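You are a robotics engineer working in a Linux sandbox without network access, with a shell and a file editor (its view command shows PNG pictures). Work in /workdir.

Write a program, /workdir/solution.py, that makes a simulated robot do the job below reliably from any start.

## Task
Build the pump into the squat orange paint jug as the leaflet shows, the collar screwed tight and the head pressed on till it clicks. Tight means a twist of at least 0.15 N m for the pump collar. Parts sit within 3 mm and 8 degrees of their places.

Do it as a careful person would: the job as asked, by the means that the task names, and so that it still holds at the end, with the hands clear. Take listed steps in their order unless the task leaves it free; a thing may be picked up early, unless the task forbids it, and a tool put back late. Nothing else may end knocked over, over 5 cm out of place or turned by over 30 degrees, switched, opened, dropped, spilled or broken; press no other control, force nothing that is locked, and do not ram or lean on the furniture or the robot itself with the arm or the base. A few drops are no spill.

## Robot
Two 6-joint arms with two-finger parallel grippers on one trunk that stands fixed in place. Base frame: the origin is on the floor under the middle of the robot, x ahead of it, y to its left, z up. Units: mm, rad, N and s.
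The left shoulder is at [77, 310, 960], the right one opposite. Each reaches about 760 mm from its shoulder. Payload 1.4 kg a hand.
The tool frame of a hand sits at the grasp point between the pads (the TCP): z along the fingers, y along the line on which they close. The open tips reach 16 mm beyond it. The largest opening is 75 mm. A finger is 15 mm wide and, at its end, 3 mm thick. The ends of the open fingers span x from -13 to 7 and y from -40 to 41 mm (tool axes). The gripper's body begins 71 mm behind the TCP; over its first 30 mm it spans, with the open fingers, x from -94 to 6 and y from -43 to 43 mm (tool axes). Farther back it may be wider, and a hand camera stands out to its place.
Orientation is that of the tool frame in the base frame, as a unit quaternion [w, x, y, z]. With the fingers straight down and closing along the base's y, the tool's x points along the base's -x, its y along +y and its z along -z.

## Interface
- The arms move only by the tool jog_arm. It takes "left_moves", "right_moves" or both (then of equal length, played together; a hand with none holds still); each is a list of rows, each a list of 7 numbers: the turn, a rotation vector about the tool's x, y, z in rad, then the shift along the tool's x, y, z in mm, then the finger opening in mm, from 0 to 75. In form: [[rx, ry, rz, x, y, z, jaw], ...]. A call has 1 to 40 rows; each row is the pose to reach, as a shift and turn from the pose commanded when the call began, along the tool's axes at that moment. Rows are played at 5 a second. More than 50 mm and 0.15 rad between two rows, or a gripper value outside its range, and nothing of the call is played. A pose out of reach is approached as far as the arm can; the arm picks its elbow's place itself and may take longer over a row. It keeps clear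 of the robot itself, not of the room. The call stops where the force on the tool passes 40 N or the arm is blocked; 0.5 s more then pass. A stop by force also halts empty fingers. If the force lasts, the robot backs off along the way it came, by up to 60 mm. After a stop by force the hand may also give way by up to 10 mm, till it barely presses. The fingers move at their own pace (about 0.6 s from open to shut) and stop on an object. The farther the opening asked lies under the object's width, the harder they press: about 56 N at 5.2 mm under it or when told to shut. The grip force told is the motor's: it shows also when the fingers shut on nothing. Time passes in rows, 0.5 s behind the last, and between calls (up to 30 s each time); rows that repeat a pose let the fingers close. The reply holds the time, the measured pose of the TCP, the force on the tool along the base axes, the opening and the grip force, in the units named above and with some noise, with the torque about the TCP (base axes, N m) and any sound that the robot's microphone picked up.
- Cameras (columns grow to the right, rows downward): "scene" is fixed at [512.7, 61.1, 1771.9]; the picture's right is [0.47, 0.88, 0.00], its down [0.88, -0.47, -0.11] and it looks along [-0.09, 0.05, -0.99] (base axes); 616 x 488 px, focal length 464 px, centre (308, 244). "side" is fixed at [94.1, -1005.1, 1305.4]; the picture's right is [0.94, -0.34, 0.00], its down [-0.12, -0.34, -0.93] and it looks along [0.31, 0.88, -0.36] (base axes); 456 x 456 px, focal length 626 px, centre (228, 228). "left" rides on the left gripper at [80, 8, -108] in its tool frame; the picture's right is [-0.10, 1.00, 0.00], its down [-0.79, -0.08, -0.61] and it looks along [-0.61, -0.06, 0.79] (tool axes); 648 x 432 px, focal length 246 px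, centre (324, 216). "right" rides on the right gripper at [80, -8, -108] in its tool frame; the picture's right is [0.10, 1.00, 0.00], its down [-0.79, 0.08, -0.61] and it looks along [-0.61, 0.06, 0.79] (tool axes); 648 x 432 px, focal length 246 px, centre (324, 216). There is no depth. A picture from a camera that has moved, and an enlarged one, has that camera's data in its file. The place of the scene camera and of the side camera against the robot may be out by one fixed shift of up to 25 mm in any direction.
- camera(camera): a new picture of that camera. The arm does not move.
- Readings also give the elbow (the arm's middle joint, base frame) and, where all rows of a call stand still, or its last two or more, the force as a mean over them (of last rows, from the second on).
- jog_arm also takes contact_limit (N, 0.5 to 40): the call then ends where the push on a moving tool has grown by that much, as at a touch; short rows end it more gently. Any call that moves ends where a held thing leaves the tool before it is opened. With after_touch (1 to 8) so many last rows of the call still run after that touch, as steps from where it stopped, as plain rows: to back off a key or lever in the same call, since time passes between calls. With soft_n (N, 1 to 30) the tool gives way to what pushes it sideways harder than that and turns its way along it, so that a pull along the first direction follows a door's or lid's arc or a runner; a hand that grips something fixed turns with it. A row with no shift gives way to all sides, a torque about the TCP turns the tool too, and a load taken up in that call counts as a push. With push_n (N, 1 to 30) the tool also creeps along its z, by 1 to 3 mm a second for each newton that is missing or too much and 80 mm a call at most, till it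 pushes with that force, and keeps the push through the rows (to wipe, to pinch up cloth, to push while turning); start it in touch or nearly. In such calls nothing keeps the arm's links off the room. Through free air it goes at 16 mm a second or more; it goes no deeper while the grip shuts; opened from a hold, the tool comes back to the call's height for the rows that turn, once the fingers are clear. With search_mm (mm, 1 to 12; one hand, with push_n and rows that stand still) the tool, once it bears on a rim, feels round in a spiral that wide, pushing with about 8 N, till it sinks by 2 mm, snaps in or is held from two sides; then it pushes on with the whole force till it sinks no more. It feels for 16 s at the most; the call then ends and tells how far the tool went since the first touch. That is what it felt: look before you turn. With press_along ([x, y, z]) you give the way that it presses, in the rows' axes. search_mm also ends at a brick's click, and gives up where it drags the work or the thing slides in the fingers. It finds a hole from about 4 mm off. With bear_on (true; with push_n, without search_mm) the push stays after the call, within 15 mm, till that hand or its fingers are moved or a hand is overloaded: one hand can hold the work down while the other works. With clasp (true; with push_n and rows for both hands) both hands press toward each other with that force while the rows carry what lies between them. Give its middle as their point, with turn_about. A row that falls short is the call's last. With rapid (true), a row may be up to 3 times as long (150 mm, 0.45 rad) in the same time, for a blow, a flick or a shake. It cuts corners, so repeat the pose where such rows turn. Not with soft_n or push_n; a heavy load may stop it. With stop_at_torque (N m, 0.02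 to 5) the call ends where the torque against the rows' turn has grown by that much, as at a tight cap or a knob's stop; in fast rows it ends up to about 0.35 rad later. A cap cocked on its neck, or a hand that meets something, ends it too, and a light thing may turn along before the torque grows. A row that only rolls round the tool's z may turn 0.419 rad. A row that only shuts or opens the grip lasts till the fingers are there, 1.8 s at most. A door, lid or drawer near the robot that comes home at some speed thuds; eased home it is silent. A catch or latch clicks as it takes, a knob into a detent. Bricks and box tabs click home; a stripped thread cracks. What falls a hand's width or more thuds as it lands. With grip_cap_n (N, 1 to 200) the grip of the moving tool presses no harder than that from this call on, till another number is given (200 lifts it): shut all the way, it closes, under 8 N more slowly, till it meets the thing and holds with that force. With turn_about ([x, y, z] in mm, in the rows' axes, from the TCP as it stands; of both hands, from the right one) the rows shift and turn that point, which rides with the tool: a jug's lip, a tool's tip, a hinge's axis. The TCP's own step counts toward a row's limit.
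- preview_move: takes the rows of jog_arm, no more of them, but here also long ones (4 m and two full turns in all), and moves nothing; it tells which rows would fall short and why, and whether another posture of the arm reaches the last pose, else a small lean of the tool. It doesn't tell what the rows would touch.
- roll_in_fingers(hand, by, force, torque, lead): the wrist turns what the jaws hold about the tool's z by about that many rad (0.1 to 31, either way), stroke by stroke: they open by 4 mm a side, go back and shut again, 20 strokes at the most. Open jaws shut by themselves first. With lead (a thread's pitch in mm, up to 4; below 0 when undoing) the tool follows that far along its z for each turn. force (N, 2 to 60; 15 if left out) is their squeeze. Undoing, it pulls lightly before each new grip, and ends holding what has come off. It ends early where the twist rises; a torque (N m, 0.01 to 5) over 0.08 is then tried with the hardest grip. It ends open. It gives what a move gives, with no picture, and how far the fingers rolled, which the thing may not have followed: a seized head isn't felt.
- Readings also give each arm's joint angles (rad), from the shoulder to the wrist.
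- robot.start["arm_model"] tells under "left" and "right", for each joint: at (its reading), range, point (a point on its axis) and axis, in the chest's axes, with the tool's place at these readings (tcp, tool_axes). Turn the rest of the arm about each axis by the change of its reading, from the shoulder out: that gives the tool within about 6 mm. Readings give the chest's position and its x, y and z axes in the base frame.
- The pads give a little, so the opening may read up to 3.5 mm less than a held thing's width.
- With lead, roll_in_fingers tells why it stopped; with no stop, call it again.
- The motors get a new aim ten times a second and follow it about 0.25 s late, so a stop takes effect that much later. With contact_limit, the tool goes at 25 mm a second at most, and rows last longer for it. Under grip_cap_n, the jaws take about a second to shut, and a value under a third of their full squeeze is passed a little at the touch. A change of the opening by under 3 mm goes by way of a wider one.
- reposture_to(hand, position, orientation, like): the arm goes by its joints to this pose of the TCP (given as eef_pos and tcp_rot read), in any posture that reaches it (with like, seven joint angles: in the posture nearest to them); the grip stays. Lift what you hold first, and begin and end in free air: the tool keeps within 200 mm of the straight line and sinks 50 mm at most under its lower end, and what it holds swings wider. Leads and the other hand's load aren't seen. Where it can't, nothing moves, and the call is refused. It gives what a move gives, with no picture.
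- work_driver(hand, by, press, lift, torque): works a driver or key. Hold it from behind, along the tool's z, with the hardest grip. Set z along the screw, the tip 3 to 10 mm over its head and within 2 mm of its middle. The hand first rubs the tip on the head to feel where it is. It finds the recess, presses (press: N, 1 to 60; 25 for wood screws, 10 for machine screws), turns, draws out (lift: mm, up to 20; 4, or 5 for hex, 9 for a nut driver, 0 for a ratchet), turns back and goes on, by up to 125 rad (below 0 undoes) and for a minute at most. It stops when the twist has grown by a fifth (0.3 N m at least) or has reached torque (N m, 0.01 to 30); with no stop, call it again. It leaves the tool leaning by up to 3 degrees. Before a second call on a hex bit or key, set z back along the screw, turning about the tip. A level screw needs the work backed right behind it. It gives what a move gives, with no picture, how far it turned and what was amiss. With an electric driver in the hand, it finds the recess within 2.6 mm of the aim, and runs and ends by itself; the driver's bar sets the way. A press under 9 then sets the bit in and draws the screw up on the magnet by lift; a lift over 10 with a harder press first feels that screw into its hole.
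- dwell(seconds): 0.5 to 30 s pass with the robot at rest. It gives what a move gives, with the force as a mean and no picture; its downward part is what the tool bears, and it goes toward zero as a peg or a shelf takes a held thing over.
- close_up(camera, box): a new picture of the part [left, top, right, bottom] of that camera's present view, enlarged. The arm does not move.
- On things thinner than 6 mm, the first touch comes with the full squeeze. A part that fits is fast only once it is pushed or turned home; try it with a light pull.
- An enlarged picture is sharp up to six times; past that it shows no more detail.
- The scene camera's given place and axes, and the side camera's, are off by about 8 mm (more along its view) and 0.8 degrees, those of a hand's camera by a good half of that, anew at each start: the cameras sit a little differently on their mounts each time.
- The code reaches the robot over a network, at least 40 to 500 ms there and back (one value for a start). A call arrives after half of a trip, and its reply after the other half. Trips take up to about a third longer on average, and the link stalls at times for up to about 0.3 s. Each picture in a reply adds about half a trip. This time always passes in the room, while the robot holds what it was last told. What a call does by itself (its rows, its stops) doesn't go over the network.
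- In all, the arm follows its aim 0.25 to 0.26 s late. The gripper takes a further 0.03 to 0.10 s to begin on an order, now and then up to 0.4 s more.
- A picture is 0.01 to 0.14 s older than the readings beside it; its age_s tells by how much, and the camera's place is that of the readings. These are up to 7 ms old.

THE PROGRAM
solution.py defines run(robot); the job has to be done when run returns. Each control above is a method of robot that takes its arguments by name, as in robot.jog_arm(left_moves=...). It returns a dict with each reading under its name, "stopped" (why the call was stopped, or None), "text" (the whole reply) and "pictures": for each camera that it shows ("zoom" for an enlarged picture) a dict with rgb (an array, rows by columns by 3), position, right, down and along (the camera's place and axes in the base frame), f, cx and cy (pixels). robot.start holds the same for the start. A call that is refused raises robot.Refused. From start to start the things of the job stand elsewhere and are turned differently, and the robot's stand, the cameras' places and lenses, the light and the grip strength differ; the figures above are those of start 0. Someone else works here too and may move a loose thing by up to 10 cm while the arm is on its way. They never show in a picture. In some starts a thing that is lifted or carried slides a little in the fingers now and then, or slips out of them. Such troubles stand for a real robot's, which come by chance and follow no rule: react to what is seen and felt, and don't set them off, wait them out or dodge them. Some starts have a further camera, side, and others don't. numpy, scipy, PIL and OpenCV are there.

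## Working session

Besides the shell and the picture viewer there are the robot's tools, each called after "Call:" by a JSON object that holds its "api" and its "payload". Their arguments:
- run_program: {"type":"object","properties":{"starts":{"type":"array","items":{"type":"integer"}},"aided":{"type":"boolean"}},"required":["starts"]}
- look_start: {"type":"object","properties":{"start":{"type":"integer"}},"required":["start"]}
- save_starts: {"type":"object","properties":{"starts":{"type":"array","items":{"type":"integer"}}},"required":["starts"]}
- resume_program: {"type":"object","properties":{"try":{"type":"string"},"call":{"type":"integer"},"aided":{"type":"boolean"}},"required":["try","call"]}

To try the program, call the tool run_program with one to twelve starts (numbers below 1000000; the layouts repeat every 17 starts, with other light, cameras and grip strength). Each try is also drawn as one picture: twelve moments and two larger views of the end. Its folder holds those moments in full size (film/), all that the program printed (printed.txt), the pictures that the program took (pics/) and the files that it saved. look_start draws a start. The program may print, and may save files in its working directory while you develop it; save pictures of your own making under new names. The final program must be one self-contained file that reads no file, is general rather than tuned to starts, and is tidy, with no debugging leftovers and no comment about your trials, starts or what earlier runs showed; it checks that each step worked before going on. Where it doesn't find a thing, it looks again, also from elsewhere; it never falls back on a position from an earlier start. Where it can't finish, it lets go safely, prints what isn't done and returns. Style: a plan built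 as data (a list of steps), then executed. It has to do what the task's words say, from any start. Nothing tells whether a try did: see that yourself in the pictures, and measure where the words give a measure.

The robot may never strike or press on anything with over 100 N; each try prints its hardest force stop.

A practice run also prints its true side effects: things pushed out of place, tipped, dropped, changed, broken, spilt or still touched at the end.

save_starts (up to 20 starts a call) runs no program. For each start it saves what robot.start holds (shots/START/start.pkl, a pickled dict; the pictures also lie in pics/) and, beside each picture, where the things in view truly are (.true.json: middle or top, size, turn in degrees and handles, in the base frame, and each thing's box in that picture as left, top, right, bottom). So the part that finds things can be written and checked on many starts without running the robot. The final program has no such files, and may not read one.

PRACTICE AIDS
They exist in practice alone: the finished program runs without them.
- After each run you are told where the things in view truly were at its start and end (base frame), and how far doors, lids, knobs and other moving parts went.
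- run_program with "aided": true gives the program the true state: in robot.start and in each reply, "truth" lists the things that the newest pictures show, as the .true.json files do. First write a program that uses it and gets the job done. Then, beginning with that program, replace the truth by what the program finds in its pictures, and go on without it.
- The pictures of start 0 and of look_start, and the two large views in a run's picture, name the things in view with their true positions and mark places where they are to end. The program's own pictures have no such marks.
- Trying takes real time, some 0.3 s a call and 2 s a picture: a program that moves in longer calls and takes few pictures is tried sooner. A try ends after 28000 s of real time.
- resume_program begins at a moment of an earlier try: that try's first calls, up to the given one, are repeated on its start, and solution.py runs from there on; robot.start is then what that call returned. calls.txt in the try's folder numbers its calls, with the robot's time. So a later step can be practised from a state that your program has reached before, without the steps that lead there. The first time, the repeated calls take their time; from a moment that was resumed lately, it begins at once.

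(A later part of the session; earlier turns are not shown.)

View /workdir/v/m.png

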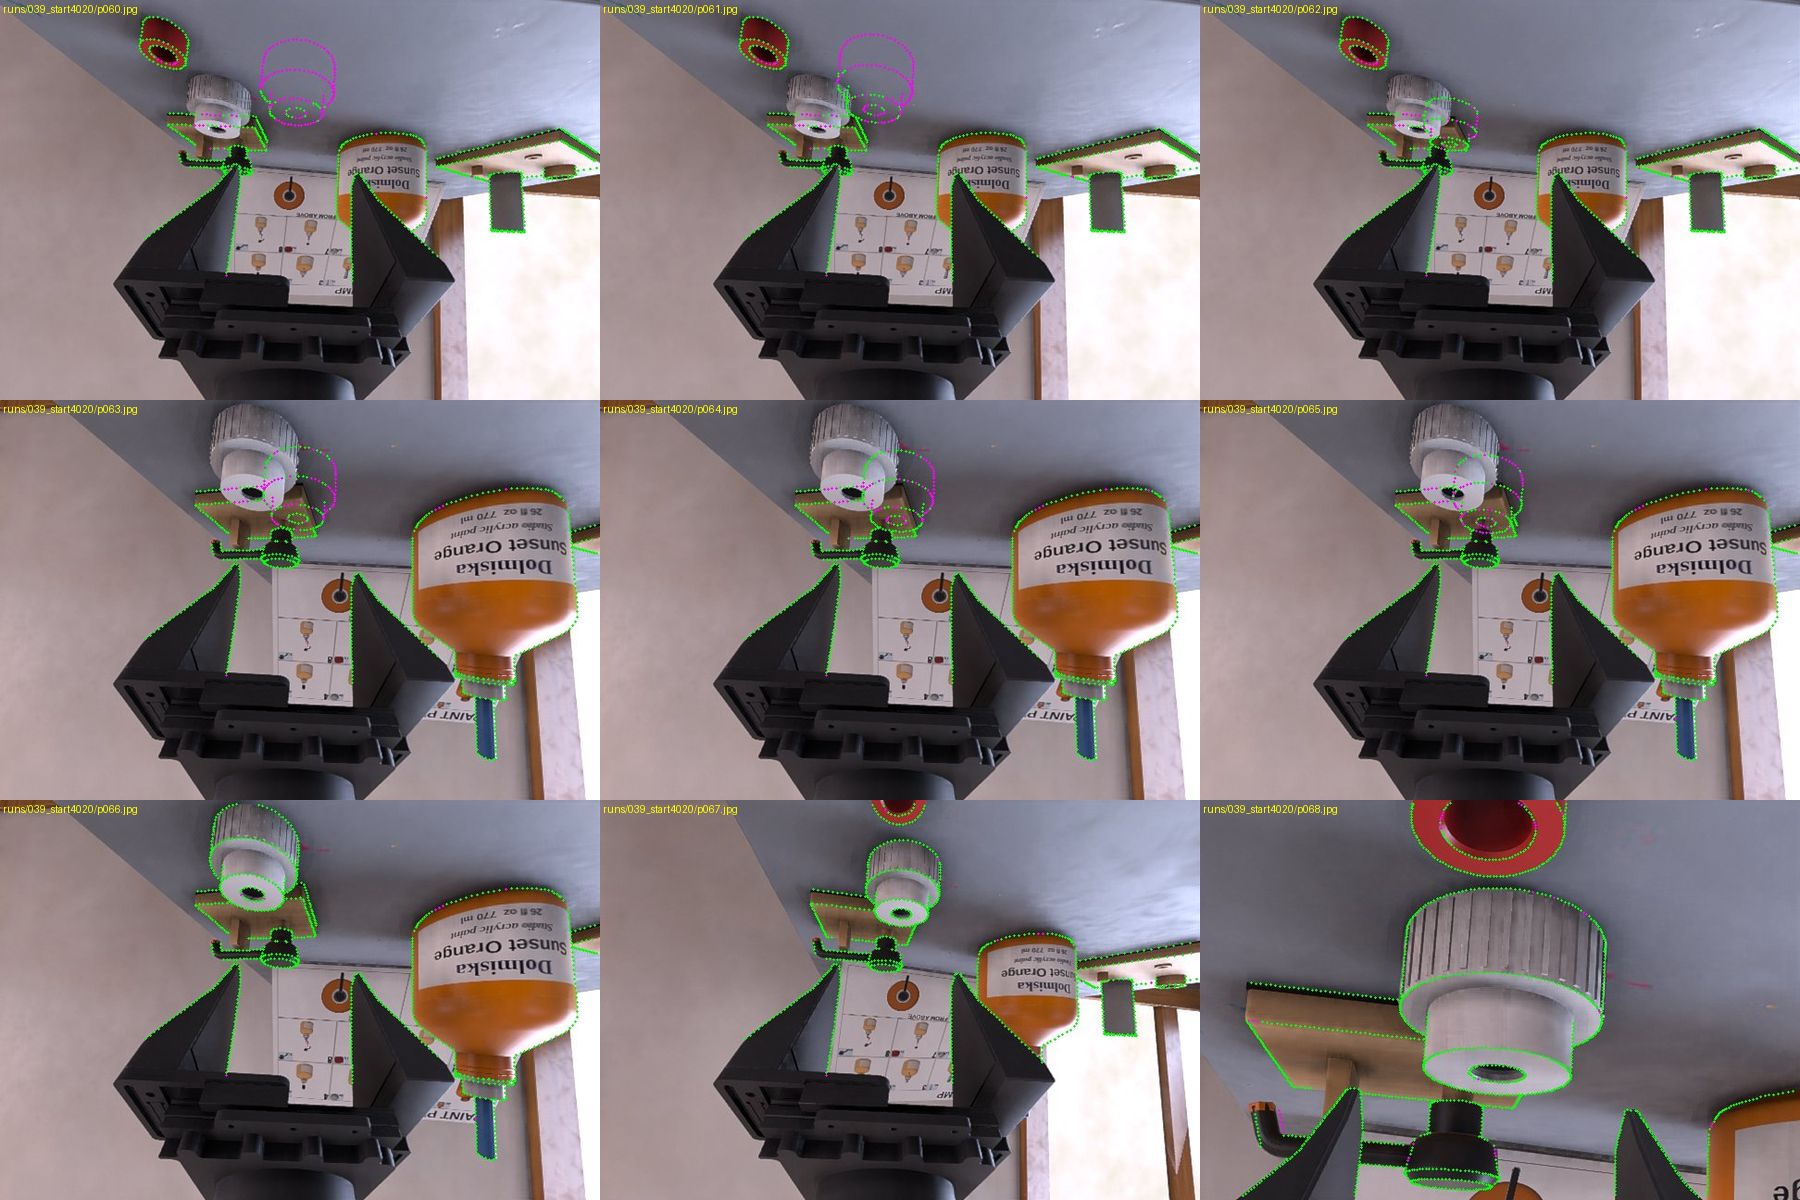

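```bash
cd /workdir; grep -H "TROUBLE" runs/03[0-9]*/dev.log | grep -v "038_start302\|035_" | cut -c1-170; cat slides.py; cat ed.py
```

```text
runs/030_start1/dev.log:TROUBLE call 44 pic 27 Lost('lost sight of the barrel')
runs/030_start10/dev.log:TROUBLE call 103 pic 50 Trouble('the spring has caught on a rim')
runs/030_start12/dev.log:TROUBLE call 137 pic 68 Trouble('the piston has caught on a rim')
runs/030_start4/dev.log:TROUBLE call 132 pic 56 Trouble('the piston has caught on a rim')
runs/030_start4/dev.log:TROUBLE call 301 pic 118 Trouble('the ring has caught on a rim')
runs/030_start4/dev.log:TROUBLE call 324 pic 128 Trouble('the ring has caught on a rim')
runs/030_start8/dev.log:TROUBLE call 130 pic 64 Trouble('the piston has caught on a rim')
runs/031_start101/dev.log:TROUBLE call 179 pic 79 Lost('lost sight of the collar')
runs/031_start101/dev.log:TROUBLE call 299 pic 128 Trouble('the collar keeps catching on the jug')
runs/031_start101/dev.log:TROUBLE call 382 pic 164 Trouble('the collar keeps catching on the jug')
runs/031_start14/dev.log:TROUBLE call 231 pic 108 Trouble('the spring keeps catching on the barrel')
runs/031_start14/dev.log:TROUBLE call 254 pic 121 Lost('lost sight of the spring')
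runs/031_start14/dev.log:TROUBLE call 313 pic 158 Lost('lost sight of the spring')
runs/031_start14/dev.log:TROUBLE call 325 pic 167 Lost('lost sight of the spring')
runs/031_start14/dev.log:TROUBLE call 331 pic 172 Lost('lost sight of the spring')
runs/031_start17/dev.log:TROUBLE call 115 pic 56 Lost('lost sight of the spring')
runs/031_start17/dev.log:TROUBLE call 129 pic 66 Lost('lost sight of the spring')
runs/031_start17/dev.log:TROUBLE call 161 pic 82 Lost('lost sight of the spring')
runs/031_start17/dev.log:TROUBLE call 195 pic 96 Lost('lost sight of the spring')
runs/031_start17/dev.log:TROUBLE call 207 pic 103 Lost('lost sight of the spring')
runs/031_start20/dev.log:TROUBLE call 48 pic 28 Lost('lost sight of the jug')
runs/031_start20/dev.log:TROUBLE call 155 pic 78 Lost('lost sight of the spring')
runs/031_start20/dev.log:TROUBLE call 171 pic 88 Lost('lost sight of the spring')
runs/031_start20/dev.log:TROUBLE call 185 pic 95 Lost('lost sight of the spring')
runs/031_start20/dev.log:TROUBLE call 195 pic 104 Trouble("the way is out of the left arm's reach")
runs/031_start20/dev.log:TROUBLE call 196 pic 104 Trouble("the jug is out of the left hand's reach")
runs/031_start203/dev.log:TROUBLE call 217 pic 108 Trouble('the collar keeps catching on the jug')
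runs/031_start22/dev.log:TROUBLE call 37 pic 25 Lost('lost sight of the jug')
runs/031_start22/dev.log:TROUBLE call 51 pic 36 Lost('lost sight of the barrel and the jug')
runs/031_start22/dev.log:TROUBLE call 60 pic 45 Lost('lost sight of the barrel')
runs/031_start22/dev.log:TROUBLE call 60 pic 45 Trouble("the jug is out of the left hand's reach")
runs/031_start22/dev.log:TROUBLE call 60 pic 45 Trouble("the jug is out of the left hand's reach")
runs/031_start26/dev.log:TROUBLE call 209 pic 96 Trouble('the collar keeps catching on the jug')
runs/031_start26/dev.log:TROUBLE call 422 pic 175 Lost('lost sight of the jug')
runs/031_start26/dev.log:TROUBLE call 434 pic 184 Trouble("a place is out of the left arm's reach")
runs/032_start1020/dev.log:TROUBLE call 48 pic 25 Trouble('the barrel slipped out of the fingers')
runs/032_start1021/dev.log:TROUBLE call 239 pic 112 Trouble('the piston keeps catching on the barrel')
runs/032_start1021/dev.log:TROUBLE call 322 pic 175 Trouble('the piston keeps catching on the barrel')
runs/032_start1021/dev.log:TROUBLE call 385 pic 228 Trouble('the piston keeps catching on the barrel')
runs/032_start1021/dev.log:TROUBLE call 391 pic 232 Lost('lost sight of the jug')
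runs/032_start1021/dev.log:TROUBLE call 410 pic 251 Lost('lost sight of the barrel')
runs/032_start1024/dev.log:TROUBLE call 119 pic 55 Lost('lost sight of the barrel')
runs/032_start1025/dev.log:TROUBLE call 358 pic 154 Lost('lost sight of the jug')
runs/032_start1025/dev.log:TROUBLE call 365 pic 162 Lost('lost sight of the jug')
runs/032_start1026/dev.log:TROUBLE call 350 pic 144 Trouble("the way is out of the right arm's reach")
runs/032_start1026/dev.log:TROUBLE call 351 pic 145 Trouble("the jug is out of the right hand's reach")
runs/032_start1026/dev.log:TROUBLE call 352 pic 146 Trouble("the jug is out of the right hand's reach")
runs/032_start1026/dev.log:TROUBLE call 353 pic 147 Trouble("the jug is out of the right hand's reach")
runs/032_start1026/dev.log:TROUBLE call 354 pic 148 Trouble("the jug is out of the right hand's reach")
runs/032_start1027/dev.log:TROUBLE call 233 pic 124 Trouble('the piston keeps catching on the barrel')
runs/032_start1027/dev.log:TROUBLE call 262 pic 147 Lost('lost sight of the piston')
runs/032_start1027/dev.log:TROUBLE call 295 pic 168 Trouble('the piston rests -2.6 mm off its seat')
runs/032_start1027/dev.log:TROUBLE call 335 pic 185 Trouble('the piston rests -2.7 mm off its seat')
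runs/032_start1027/dev.log:TROUBLE call 368 pic 200 Trouble('the piston rests -2.7 mm off its seat')
runs/032_start1028/dev.log:TROUBLE call 364 pic 166 Lost('lost sight of the jug')
runs/032_start1028/dev.log:TROUBLE call 371 pic 174 Lost('lost sight of the jug')
runs/032_start1028/dev.log:TROUBLE call 377 pic 182 Lost('lost sight of the jug')
runs/032_start1028/dev.log:TROUBLE call 383 pic 190 Lost('lost sight of the jug')
runs/032_start1029/dev.log:TROUBLE call 150 pic 76 Lost('lost sight of the collar')
runs/033_start1021/dev.log:TROUBLE call 136 pic 59 Lost('it has lost the collar')
runs/033_start1024/dev.log:TROUBLE call 113 pic 53 Trouble("the spring is stuck in the barrel's mouth")
runs/033_start1024/dev.log:TROUBLE call 125 pic 59 Trouble('the fingers closed to 26.2 mm on the spring')
runs/033_start1027/dev.log:TROUBLE call 65 pic 33 Lost('it has lost the ball')
runs/034_start2005/dev.log:TROUBLE call 293 pic 108 Lost('it has lost the ring')
runs/037_start4012/dev.log:TROUBLE call 41 pic 21 Lost('it has lost the barrel')
runs/037_start4012/dev.log:TROUBLE call 361 pic 134 Trouble('the head has not found the stem')
runs/037_start4013/dev.log:TROUBLE call 137 pic 60 Lost('it has lost the collar')
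runs/037_start4013/dev.log:TROUBLE call 314 pic 130 Lost('it has lost the head')
runs/037_start4013/dev.log:TROUBLE call 316 pic 133 Lost('it has lost the head')
runs/037_start4014/dev.log:TROUBLE call 181 pic 75 Lost('it has lost the collar')
runs/038_start4020/dev.log:TROUBLE call 49 pic 24 Trouble('the barrel sticks on its way down')
runs/038_start4020/dev.log:TROUBLE call 86 pic 41 Trouble('the barrel sticks on its way down')
runs/039_start4020/dev.log:TROUBLE call 139 pic 63 Trouble('the collar has been moved')
runs/039_start4020/dev.log:TROUBLE call 141 pic 67 Trouble('the collar has been moved')
import re,sys,glob,numpy as np
for f in sorted(sum([glob.glob('runs/%s*/dev.log'%a) for a in sys.argv[1:]],[])):
    step=''; out=[]
    for l in open(f):
        if l.startswith('====='): step=l.split()[1]
        m=re.match(r'(p\d+) #(\d+) (\w+) .*held \[([^\]]*)\]',l)
        if m:
            v=np.array(m.group(4).split(),float)
            if np.linalg.norm(v[:3])>3.5 or abs(v[4])>4: out.append('s%s %s %s(%.0f,%.0f,%.0f°)'%(step,m.group(1),m.group(3)[0],v[0],v[2],v[4]))
    print(f[5:-8],len(out),'; '.join(out[:9]))
def sub(path,old,new):
    path='/workdir/src/'+path if '/' not in path and not path.startswith(('dev','replay')) else path
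    s=open(path).read()
    assert s.count(old)==1,(path,old[:60],s.count(old))
    open(path,'w').write(s.replace(old,new))
def cut(path,start,end,new):
    path='/workdir/src/'+path if '/' not in path and not path.startswith(('dev','replay')) else path
    s=open(path).read()
    assert s.count(start)==1,(path,start,s.count(start))
    i=s.index(start); j=s.index(end,i+1)
    open(path,'w').write(s[:i]+new+s[j:])
```

```bash
cd /workdir; n=$(grep -n "TROUBLE" runs/032_start1020/dev.log | head -1 | cut -d: -f1); sed -n "$((n-10)),$((n+3))p" runs/032_start1020/dev.log | cut -c1-230; echo; n=$(grep -n "TROUBLE" runs/037_start4012/dev.log | head -1 | cut -d: -f1); sed -n "$((n-10)),$((n+3))p" runs/037_start4012/dev.log | cut -c1-230; python3 slides.py 033 034 037 038_start4 039 | awk '$2>0' | cut -c1-220
```

```text
  #41 settle l True calls 1 from [-0.4 -1.3  0.6] left [-0.3 -0.6  0. ] tol 0.7 2.0
p021 #42 right f1473 0.7s dtool [-0.  0. -0.] held [-0.1  0.  -0.1 -0.   0.1  0. ] jug:426/0.98 barrel:216/0.98 rightF:22/0.95
p022 #43 left f774 0.7s dtool [ 0.  -0.2  0.2] held [ 0.1 -0.  -0.   0.  -0.  -0. ] jug:356/0.97 barrel:272/0.97
  #44 bear l 6 push 0 asked [  0.7   1.4 -14. ] err [-0.1 -0.2  1.6] F [-1.  -0.6  2.2] T10 [0.3 0.1 0.3] w 25.3
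p023 #45 right f1166 1.0s dtool [ 0.   0.1 -0. ] held [-1.4  0.  -0.4  0.1  0.1 -0.1] jug:224/0.98 barrel:413/0.95 leftF:62/0.93 rightF:122/0.94
SINK barrel 75.7 -14.0 -> 64.7 off 0.4 tilt 0.3
  #46 bear l 6 push 0 asked [ -0.    0.2 -14. ] err [-0.6 -0.2  1.4] F [ 0.  -0.4  1.1] T10 [0.5 0.2 0.2] w 25.3
p024 #47 right f1337 0.8s dtool [-0.  0. -0.] held [ 0.   0.   0.1 -0.1 -0.   0.2] jug:256/0.97 barrel:411/0.96 leftF:9/0.97 leftF:88/0.98 rightF:93/0.92
SINK barrel 64.7 -14.0 -> 52.1 off 0.7 tilt 0.4
  #48 EVENT jog_arm ['stopped in row 8 (left hand): the held thing left the tool; the commanded pose is now the measured one']
TROUBLE call 48 pic 25 Trouble('the barrel slipped out of the fingers')
  #49 jaws l 14.0 -> 14.2 F [0.2 0.3 0.2] grip 0.1
GRIP barrel right lean 55 yaw 20
  #50 drive l 35 asked [-302.6  469.2   56.8] err [ 0.5  0.7 -2.2] F [ 1.7 -0.1  0.9] w 14.2 q3 2.1

  #30 drive l 10 asked [ -0.3   3.3 -41.6] err [ 0.2  0.  -0.5] F [-0.3 -1.1  0.9] w 25.9 q3 1.3
  #30 settle l True calls 1 from [-1.3 -2.3 41.4] left [-0.1  0.3 -0.5] tol 2.8 2.0
p017 #31 right f1473 0.8s dtool [0.1 0.2 0.2] held [ 0.   0.   0.2 -0.  -0.4  0. ] jug:478/0.97 barrel:234/0.95 rightF:30/0.98
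p018 #32 left f747 0.7s dtool [-1.9 -2.1  1.3] held [ 0.4  0.   0.4  0.  -0.3 -0.1] jug:229/0.96 barrel:291/0.92
LINED barrel 52 pics 2 off [-0.1 -2.3  3.4] tilt 0.3
  #33 DIP barrel 85.8 -10.4 -> 77.0 moved [-2.3  0.3 -8.8] dq [ 0.8 14.2 -2.   2.9 -1.5  1.4] F [-0.3  0.2  0.9]
  #38 settle l True calls 5 from [-2.  -2.1  1.6] left [-0.2 -0.8  1.5] tol 0.7 2.0
p019 #39 right f1473 0.7s dtool [0.1 0.2 0.1] held [ 0.   0.   0.4 -0.   0.1  0.1] jug:432/0.97 barrel:229/0.94 rightF:29/0.99
p020 #40 left f768 0.5s dtool [ 1.1  0.6 -0.2] held [ 0.1 -0.  -0.9  0.  -0.2 -0.1] jug:362/0.94 barrel:276/0.92
  #41 EVENT jog_arm ['stopped in row 4 (left hand): the held thing left the tool; the commanded pose is now the measured one']
TROUBLE call 41 pic 21 Lost('it has lost the barrel')
  #42 jaws l 14.0 -> 14.0 F [-0.1  0.6 -0.2] grip 0.0
p021 #43 left f489 0.7s dtool [-0.1 -0.   0.1] jug:111/0.93 barrel:385/0.95 leftF:50/0.99 leftF:45/0.99
p022 #44 right f1128 0.8s dtool [-0.4  0.2  0.1] jug:200/0.97 barrel:338/0.97 rightF:66/0.94
033_start1021 1 s4 p048 l(-2,3,2°)
033_start1024 2 s8 p116 r(-0,2,8°); s8 p119 l(-0,-0,-7°)
033_start1027 1 s8 p114 r(0,1,6°)
034_start2003 3 s3 p037 l(-3,4,1°); s3 p038 r(2,-3,-0°); s8 p101 r(1,4,2°)
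034_start2004 4 s2 p028 l(2,-3,1°); s3 p037 r(-1,3,-8°); s3 p038 l(3,-5,1°); s3 p040 l(-2,1,7°)
034_start2006 1 s1 p012 l(4,1,0°)
034_start2008 1 s5 p064 l(3,-0,-4°)
034_start2009 3 s3 p038 r(2,-3,-0°); s8 p099 r(-1,3,5°); s8 p102 l(-0,0,-5°)
034_start2010 3 s3 p040 l(2,-3,0°); s8 p102 r(-1,3,8°); s8 p105 l(0,0,-7°)
037_start4003 2 s8 p112 r(0,2,8°); s8 p115 l(-0,-2,-7°)
037_start4004 2 s8 p101 r(-1,3,9°); s8 p104 l(-1,-2,-8°)
037_start4005 3 s3 p037 l(-2,4,4°); s8 p098 r(-0,2,8°); s8 p101 l(-0,0,-7°)
037_start4008 2 s3 p037 l(-2,7,3°); s3 p038 r(3,-5,-0°)
037_start4009 2 s3 p039 l(-2,3,1°); s8 p102 r(-0,2,5°)
037_start4010 3 s3 p039 r(-1,3,-10°); s3 p040 l(2,-4,1°); s3 p042 l(-1,0,8°)
037_start4012 1 s9 p125 r(0,-0,-5°)
037_start4013 5 s9 p128 r(0,4,-0°); s9 p131 r(0,4,-2°); s9 p132 r(-1,6,-2°); s9 p134 r(0,4,-2°); s9 p135 r(-2,5,-10°)
037_start4014 1 s3 p042 r(-2,-3,-2°)
038_start4017 1 s3 p037 r(0,1,5°)
038_start4020 2 s1 p021 r(-1,-0,4°); s1 p031 l(-0,5,2°)
039_start4020 1 s3 p042 r(-1,2,6°)
039_start4021 3 s8 p108 r(-1,3,5°); s8 p109 l(2,-3,-0°); s8 p111 l(-1,-1,-6°)
039_start4022 3 s2 p032 r(-1,0,-13°); s3 p042 l(-3,4,3°); s3 p043 r(2,-3,-1°)
039_start4025 1 s2 p028 l(2,-3,1°)
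```

```bash
cd /workdir; cat src/a_geom.py src/b_parts.py
```

```text
from contextlib import suppress
from dataclasses import dataclass, replace

import cv2
import numpy as np
from scipy.spatial import ConvexHull
from scipy.spatial.distance import cdist
from scipy.spatial.transform import Rotation

UP = np.array([0.0, 0.0, 1.0])


# ---------------------------------------------------------------- rigid motions

def rot(vector):
    return cv2.Rodrigues(np.asarray(vector, float).reshape(3, 1))[0]


def rotvec(matrix):
    return Rotation.from_matrix(matrix[:3, :3]).as_rotvec()


def pose(position=(0, 0, 0), turn=None):
    T = np.eye(4)
    T[:3, 3] = position
    if turn is not None:
        T[:3, :3] = turn
    return T


def upright(x, y, z, yaw=0.0):
    return pose((x, y, z), rot(UP * yaw))


def inv(T):
    return pose(-T[:3, :3].T @ T[:3, 3], T[:3, :3].T)


def apply(T, points):
    return np.asarray(points, float) @ T[:3, :3].T + T[:3, 3]


def squared(axes):
    """The rotation nearest to a set of rounded axes."""
    u, _, v = np.linalg.svd(axes)
    return u @ v


def nudge(twist):
    return pose(twist[:3], rot(twist[3:]))


def twist_of(T):
    return np.r_[T[:3, 3], rotvec(T)]


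def unit(v):
    v = np.asarray(v, float)
    return v / np.maximum(np.linalg.norm(v, axis=-1, keepdims=True), 1e-12)


def yaw_of(T):
    return np.arctan2(T[1, 0], T[0, 0])


def wrap(angle):
    return (angle + np.pi) % (2 * np.pi) - np.pi


def tilt_of(T):
    return np.arccos(np.clip(T[2, 2], -1, 1))


def strides(poses):
    """The distances and the angles between one pose and the next."""
    turns = Rotation.from_matrix(poses[:-1, :3, :3].swapaxes(1, 2) @ poses[1:, :3, :3]).magnitude()
    return np.linalg.norm(np.diff(poses[:, :3, 3], axis=0), axis=1), turns


def swing(a, b):
    """The shortest turn that takes direction a to direction b."""
    axis = np.cross(a, b) + [1e-11, 0, 0]
    return rot(unit(axis) * np.arctan2(np.linalg.norm(axis), np.dot(a, b)))


# ---------------------------------------------------------------- shapes

class Lathe:
    """A solid of revolution about z. The profile runs counter-clockwise in (r, z); a third entry marks a crease."""

    def __init__(self, profile, at=None, drawn=True):
        self.T = np.eye(4) if at is None else at
        self.rz = np.array([p[:2] for p in profile], float)
        self.creases = [i for i, p in enumerate(profile) if len(p) > 2]
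        self.drawn = drawn
        step = unit(np.diff(self.rz, axis=0))
        self.normals = np.c_[step[:, 1], -step[:, 0]]
        low, high = self.rz[:, 1].min(), self.rz[:, 1].max()
        self.centre = apply(self.T, (0, 0, (low + high) / 2))
        self.reach = np.hypot(self.rz[:, 0].max(), (high - low) / 2)

    def outline(self, eye, spacing):
        """Points on the creases and limbs as seen from eye, with their tangents and outward normals."""
        e = apply(inv(self.T), eye)
        found = []
        for i in self.creases:
            r, z = self.rz[i]
            n = unit(self.normals[max(i - 1, 0)] + self.normals[min(i, len(self.normals) - 1)])
            a = np.linspace(0, 2 * np.pi, int(np.clip(2 * np.pi * r / spacing, 12, 160)), endpoint=False)
            out = np.c_[np.cos(a), np.sin(a), 0 * a]
            found.append((r * out + z * UP, np.cross(UP, out), n[0] * out + n[1] * UP))
        away, bearing = np.hypot(e[0], e[1]), np.arctan2(e[1], e[0])
        for (p, q), n in zip(zip(self.rz, self.rz[1:]), self.normals):
            if n[0] < 0.05:
                continue
            cosine = (p[0] + (p[1] - e[2]) * n[1] / n[0]) / max(away, 1e-6)
            count = int(np.linalg.norm(q - p) / spacing + 0.6)
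            if abs(cosine) > 0.98 or count < 1:
                continue
            rz = p + (q - p) * ((np.arange(count) + 0.5) / count)[:, None]
            for a in bearing + np.arccos(cosine) * np.array([1, -1]):
                out = np.array([np.cos(a), np.sin(a), 0])
                ones = np.ones((count, 1))
                found.append((rz[:, :1] * out + rz[:, 1:] * UP, ones * (n[0] * UP - n[1] * out),
                              ones * (n[0] * out + n[1] * UP)))
        if not found:
            return np.zeros((3, 0, 3))
        points, tangents, normals = (np.concatenate(x) for x in zip(*found))
        return apply(self.T, points), tangents @ self.T[:3, :3].T, normals @ self.T[:3, :3].T

    def hides(self, eye, points):
        """Whether the solid lies between the eye and each point."""
        back = inv(self.T)
        e = apply(back, eye)
        d = apply(back, points) - e
        (r0, z0), (r1, z1) = self.rz[:-1].T, self.rz[1:].T
        z1 = np.where(np.abs(z1 - z0) < 1e-3, z0 + 1e-3, z1)
        slope = (r1 - r0) / (z1 - z0)
        u, v = r0 + slope * (e[2] - z0), slope * d[:, 2:]
        a = (d[:, :2] ** 2).sum(1)[:, None] - v * v
        b = (d[:, :2] @ e[:2])[:, None] - u * v
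        c = e[:2] @ e[:2] - u * u
        disc = b * b - a * c
        root, a = np.sqrt(np.maximum(disc, 0)), np.where(np.abs(a) < 1e-9, 1e-9, a)
        hit = np.zeros(len(d), bool)
        for t in ((-b - root) / a, (-b + root) / a):
            s = (e[2] + t * d[:, 2:] - z0) / (z1 - z0)
            hit |= ((disc > 0) & (t > 0) & (t < 1) & (s >= 0) & (s <= 1)).any(1)
        return hit

    def skin(self):
        rz = np.concatenate([np.linspace(p, q, int(np.linalg.norm(q - p) / 15) + 1, endpoint=False)
                             for p, q in zip(self.rz, self.rz[1:])])
        a = np.arange(8) * np.pi / 4
        return apply(self.T, np.concatenate([np.c_[r * np.cos(a), r * np.sin(a), 0 * a + z] for r, z in rz if r > 1]))

    def gap(self, points):
        """Distance of each point from the solid with its holes filled."""
        local = apply(inv(self.T), points)
        rz = np.stack([np.hypot(local[..., 0], local[..., 1]), local[..., 2]], -1)
        low, high = np.minimum(self.rz[:-1], self.rz[1:]), np.maximum(self.rz[:-1], self.rz[1:])
        gaps = np.full(rz.shape[:-1], np.inf)
        for (_, z0), (r, z1) in zip(low, high):
            out, over = rz[..., 0] - r, np.maximum(z0 - rz[..., 1], rz[..., 1] - z1)
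            gaps = np.minimum(gaps, np.hypot(out.clip(0), over.clip(0)) + np.maximum(out, over).clip(None, 0))
        return gaps


class Coil(Lathe):
    """A spring about z whose wire ends toward -y and has the listed heights at the listed turns. From afar, a cylinder."""

    def __init__(self, radius, wire, turns, heights):
        outer, top = radius + wire, heights[-1] + wire
        super().__init__([(0, 0), (outer - 0.2, 0, True), (outer - 0.2, top - 0.6, True), (0, top - 0.6)])
        self.radius, self.wire, self.turns, self.heights = radius, wire, turns, heights
        self.core = rod(UP * 2 * wire, UP * (top - 2 * wire), radius - wire)

    def wire_at(self, turns):
        out = np.c_[np.sin(2 * np.pi * turns), -np.cos(2 * np.pi * turns), 0 * turns]
        return self.radius * out + np.interp(turns, self.turns, self.heights)[:, None] * UP, out

    def outline(self, eye, spacing):
        """The two end turns, a few points on the turns between them, and the tips of the turns at the limbs."""
        if spacing > 2 * self.wire:
            return super().outline(eye, spacing)
        step, count, found = spacing / (2 * np.pi * self.radius), self.turns[-1], []
        end, body = np.arange(0, 1, step), np.arange(1, count - 1, 8 * step)
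        for turns, side in ((np.r_[end, body], -1), (np.r_[body, count - 1 + end], 1)):
            wire = self.wire_at(turns)[0]
            tangents = unit(self.wire_at(turns + 1e-3)[0] - wire)
            normals = unit(np.cross(tangents, eye - wire))
            normals *= side * np.sign(normals[:, 2:])
            found.append((wire + self.wire * normals, tangents, normals))
        aside = np.arccos(min(self.radius / np.hypot(eye[0], eye[1]), 1))
        limbs = (np.arctan2(eye[0], -eye[1]) + np.array([aside, -aside])) / (2 * np.pi) % 1
        wire, out = self.wire_at((limbs[:, None] + np.arange(count)).ravel())
        found += [(wire + self.wire * (0.85 * out + rise * UP), 0 * out + UP, out) for rise in (-0.36, -0.12, 0.12, 0.36)]
        return tuple(np.concatenate(x) for x in zip(*found))

    def hides(self, eye, points):
        return self.core.hides(eye, points)


class Hull:
    """A convex solid, of which the listed straight edges are looked for."""

    def __init__(self, corners, edges=()):
        corners = np.array(corners, float)
        self.planes = np.unique(ConvexHull(corners).equations.round(6), axis=0)
        self.edges = np.array(edges, float).reshape(-1, 2, 3)
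        self.drawn = len(edges) > 0
        self.centre = corners.mean(0)
        self.reach = np.linalg.norm(corners - self.centre, axis=1).max()

    def outline(self, eye, spacing):
        found = []
        for p, q in self.edges:
            count = int(np.clip(np.linalg.norm(q - p) / spacing, 1, 80))
            gaps = self.planes @ np.r_[(p + q) / 2, 1]
            normal = unit(self.planes[gaps > gaps.max() - 0.3, :3].sum(0))
            ones = np.ones((count, 1))
            found.append((p + (q - p) * ((np.arange(count) + 0.5) / count)[:, None], ones * unit(q - p), ones * normal))
        return tuple(np.concatenate(x) for x in zip(*found))

    def hides(self, eye, points):
        start = self.planes @ np.r_[eye, 1]
        rate = (points - eye) @ self.planes[:, :3].T
        rate = np.where(np.abs(rate) < 1e-9, 1e-9, rate)
        t = -start / rate
        enter = np.where(rate < 0, t, 0).max(1)
        leave = np.where(rate > 0, t, 1).min(1)
        return enter < leave

    def gap(self, points):
        return (points @ self.planes[:, :3].T + self.planes[:, 3]).max(-1)


def box(xs, ys, zs, rims=()):
    """A box; its rim is looked for at each of the heights in rims."""
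    round_it = [(xs[0], ys[0]), (xs[1], ys[0]), (xs[1], ys[1]), (xs[0], ys[1])]
    edges = [((*round_it[i - 1], z), (*round_it[i], z)) for z in rims for i in range(4)]
    return Hull([(*xy, z) for xy in round_it for z in zs], edges)


def rod(start, end, radius, drawn=True):
    way = np.subtract(end, start)
    length = np.linalg.norm(way)
    return Lathe([(0, 0), (radius, 0), (radius, length), (0, length)], pose(start, swing(UP, unit(way))), drawn)


class Ball:
    def __init__(self, centre, radius):
        self.centre, self.reach, self.drawn = np.array(centre, float), radius, True

    def outline(self, eye, spacing):
        to_eye = eye - self.centre
        rise = self.reach / np.linalg.norm(to_eye)
        a = np.linspace(0, 2 * np.pi, int(np.clip(2 * np.pi * self.reach / spacing, 12, 160)), endpoint=False)
        axes = swing(UP, unit(to_eye))
        normals = np.c_[np.c_[np.cos(a), np.sin(a)] * np.sqrt(1 - rise ** 2), 0 * a + rise] @ axes.T
        return self.centre + self.reach * normals, unit(np.cross(axes[:, 2], normals)), normals

    def hides(self, eye, points):
        return passes_within(eye, points, self.centre, self.reach)

    def skin(self):
        return self.centre + self.reach * np.r_[np.eye(3), -np.eye(3)]

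    def gap(self, points):
        return np.linalg.norm(points - self.centre, axis=-1) - self.reach


class Label:
    """A rectangle wrapped on an upright cylinder, with its middle toward -y."""

    def __init__(self, radius, half_angle, low, high):
        self.radius, self.half_angle, self.low, self.high = radius, half_angle, low, high
        self.centre, self.reach, self.drawn = UP * (low + high) / 2, radius + high - low, True

    def outline(self, eye, spacing):
        arc = np.linspace(-1, 1, int(np.clip(self.radius * self.half_angle / spacing, 6, 60))) * self.half_angle
        side = np.linspace(self.low + 2, self.high - 2, int(np.clip((self.high - self.low) / spacing, 4, 40)))
        a = np.r_[arc, arc, 0 * side + arc[0], 0 * side + arc[-1]]
        z = np.r_[0 * arc + self.low, 0 * arc + self.high, side, side]
        out = np.c_[np.sin(a), -np.cos(a), 0 * a]
        points = self.radius * out + z[:, None] * UP
        tangents = np.where((np.arange(len(a)) < 2 * len(arc))[:, None], np.cross(UP, out), UP)
        facing = (unit(eye - points) * out).sum(1) > 0.25
        return points[facing], tangents[facing], out[facing]

    def hides(self, eye, points):
        return np.zeros(len(points), bool)

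    def gap(self, points):
        return np.full(points.shape[:-1], np.inf)


def passes_within(eye, points, centre, radius):
    d = points - eye
    t = np.clip(d @ (centre - eye) / (d * d).sum(1), 0, 1)
    return np.linalg.norm(eye + t[:, None] * d - centre, axis=1) < radius
# ---------------------------------------------------------------- the things of the job and the hands (mm)

EDGE = True
TABLE = 740.0
NECK_TOP = 134.4
LABEL_HALF = np.radians(66)


def slab(half_x, half_y, height):
    return [box((-half_x, half_x), (-half_y, half_y), (0, height - 0.6), rims=(0,)),
            box((0.3 - half_x, half_x - 0.3), (0.3 - half_y, half_y - 0.3), (1, height - 0.3), rims=(height - 0.3,))]


SHAPES = {
    "jug": [Lathe([(0, 0), (45, 0), (49.4, 0.7, EDGE), (52.35, 7.3), (52.35, 80.6), (51.5, 88), (47.7, 95.1),
                   (40.4, 100.9), (29, 109), (19, 116.3), (19, NECK_TOP, EDGE), (15.65, NECK_TOP, EDGE),
                   (14.4, 133.2, EDGE), (14.4, 100), (0, 100)])],
    "label": [Label(52.5, LABEL_HALF, 13.6, 66)],
    "barrel": [Lathe([(0, 0), (3.6, 0, EDGE), (4.45, 1), (4.45, 54.5), (5.4, 54.5, EDGE), (13.5, 68.8, EDGE),
                      (13.5, 122.1), (18.5, 122.1, EDGE), (18.5, 125.1, EDGE), (13.5, 125.1), (13.5, 137.2, EDGE),
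                      (11.7, 137.2, EDGE), (10.4, 136, EDGE), (10.4, 80), (0, 80)])],
    "ball": [Ball((0, 0, 7), 7)],
    "spring": [Coil(8.6, 0.82, (0, 1, 10, 11), (0.8, 2.3, 31.7, 33.2))],
    "piston": [Lathe([(0, 0), (9, 0, EDGE), (9.93, 1.15), (9.93, 13.9, EDGE), (5.94, 16), (5.94, 69.1),
                      (4.95, 70.2, EDGE), (0, 70.2)])],
    "collar": [Lathe([(0, 0), (24.1, 0, EDGE), (24.1, 18.6, EDGE), (17.5, 18.6), (17.5, 32.1, EDGE),
                      (6.7, 32.1, EDGE), (6.7, 10), (0, 10)])],
    "ring": [Lathe([(0, 0), (11.4, 0, EDGE), (11.4, 13, EDGE), (7.1, 13, EDGE), (6.6, 1), (0, 1)])],
    "head": [Lathe([(0, 0), (9.35, 0, EDGE), (9.35, 10.9), (13.9, 12.8), (16.5, 25, EDGE), (13.9, 27.9, EDGE),
                    (0, 27.9)]),
             rod((0, -17, 19), (0, -57, 19), 3.95), rod((0, -61, 19), (0, -64.4, 7), 3.95)],
    "board": slab(75, 60, 11.9) + [
        Lathe([(0, 12), (17.8, 12, EDGE), (17.8, 95.3, EDGE), (14.7, 95.3, EDGE), (14.7, 13), (0, 13)], pose((-35, 25, 0))),
        Lathe([(0, 12), (13.3, 12), (13.3, 25.7), (10.9, 25.7, EDGE), (10.9, 13), (0, 13)], pose((-35, -30, 0))),
        rod((40, -30, 12), (40, -30, 15), 7, drawn=False)],
    "block": slab(45, 35, 11.7) + [rod((-20, 0, 11), (-20, 0, 22), 5, drawn=False),
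                                   rod((22, 0, 11), (22, 0, 36), 8, drawn=False)],
}

# Where the parts stand on their holders, and their play there (mm and degrees).
HOLDERS = {
    "barrel": ("board", upright(-35, 25, 12), [0.5, 0.5, 0.2, 0.8, 0.8, 0]),
    "piston": ("board", upright(-35, -30, 12), [0.5, 0.5, 0.2, 0.8, 0.8, 0]),
    "spring": ("board", upright(40, 25, 12), [0.5, 0.5, 0.2, 0.8, 0.8, 0]),
    "ball": ("board", upright(40, -30, 14), [0.5, 0.5, 0.3, 0, 0, 0]),
    "head": ("block", upright(-20, 0, 22.15, np.pi / 2), [0.4, 0.4, 0.3, 1, 1, 2]),
}

PAD = np.array([0.5, 0.0, 10.0])
FINGER = ((16, -5.7, 0.1, 3.0), (-10.6, -27.3, 0.5, 7.6), (-50.3, -67.4, 4.2, 24.0), (-64, -94, 4.2, 24.6))
PALM = [box((-94, 6), (-45, 45), (-101, -64)), rod((-43, 0, -101), (-43, 0, -250), 34, drawn=False)]


def finger(sign):
    """One finger with its pad at y = 0. FINGER lists its sections as z, back edge, inner face and outer face."""
    solids = []
    for k, sections in enumerate(zip(FINGER, FINGER[1:])):
        corners = [(x, sign * y, z) for z, back, inner, outer in sections for x in (back, 6.5) for y in (inner, outer)]
        edges = [(corners[3], corners[7]), (corners[0], corners[4]), (corners[2], corners[3]), (corners[2], corners[0])]
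        solids.append(Hull(corners, edges[:(4, 2, 0)[k]]))
    return solids


def camera_mount(sign):
    along = unit([-0.609, -0.0595 * sign, 0.7909])
    down = unit(np.cross(along, [-0.0973 * sign, 0.9953, 0]))
    return pose((80, 8 * sign, -107.7), np.c_[np.cross(down, along), down, along])


def hand_spheres(opening):
    """Rows of x, y, z and radius that cover a hand, with more room to spare the farther they lie from the tips."""
    rows = [(x, y, -84, 28) for x in (-78, -44, -10) for y in (-32, 0, 32)]
    rows += [(-43, 0, z, 55) for z in (-135, -185, -235)] + [(86, 0, -116, 25), (55, 0, -128, 18), (25, 0, -135, 18)]
    levels = np.array(FINGER[::-1])
    for z in (14.5, 9, 2, -6, -15, -25, -37, -50):
        back, inner, outer = (np.interp(z, levels[:, 0], levels[:, k]) for k in (1, 2, 3))
        radius = (outer - inner) / 2
        rows += [(x, sign * (opening / 2 + inner + radius), z, radius + (14.5 - z) * 0.08)
                 for x in np.linspace(back + radius, 6.5 - radius, 4) for sign in (1, -1)]
    return np.array(rows, float)


def leaning(yaw, lean):
    """The tool's axes with the fingers closing level and pointing down and toward yaw."""
    return rot(UP * yaw) @ rot([0, -lean, 0]) @ np.diag([-1.0, 1.0, -1.0])
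```

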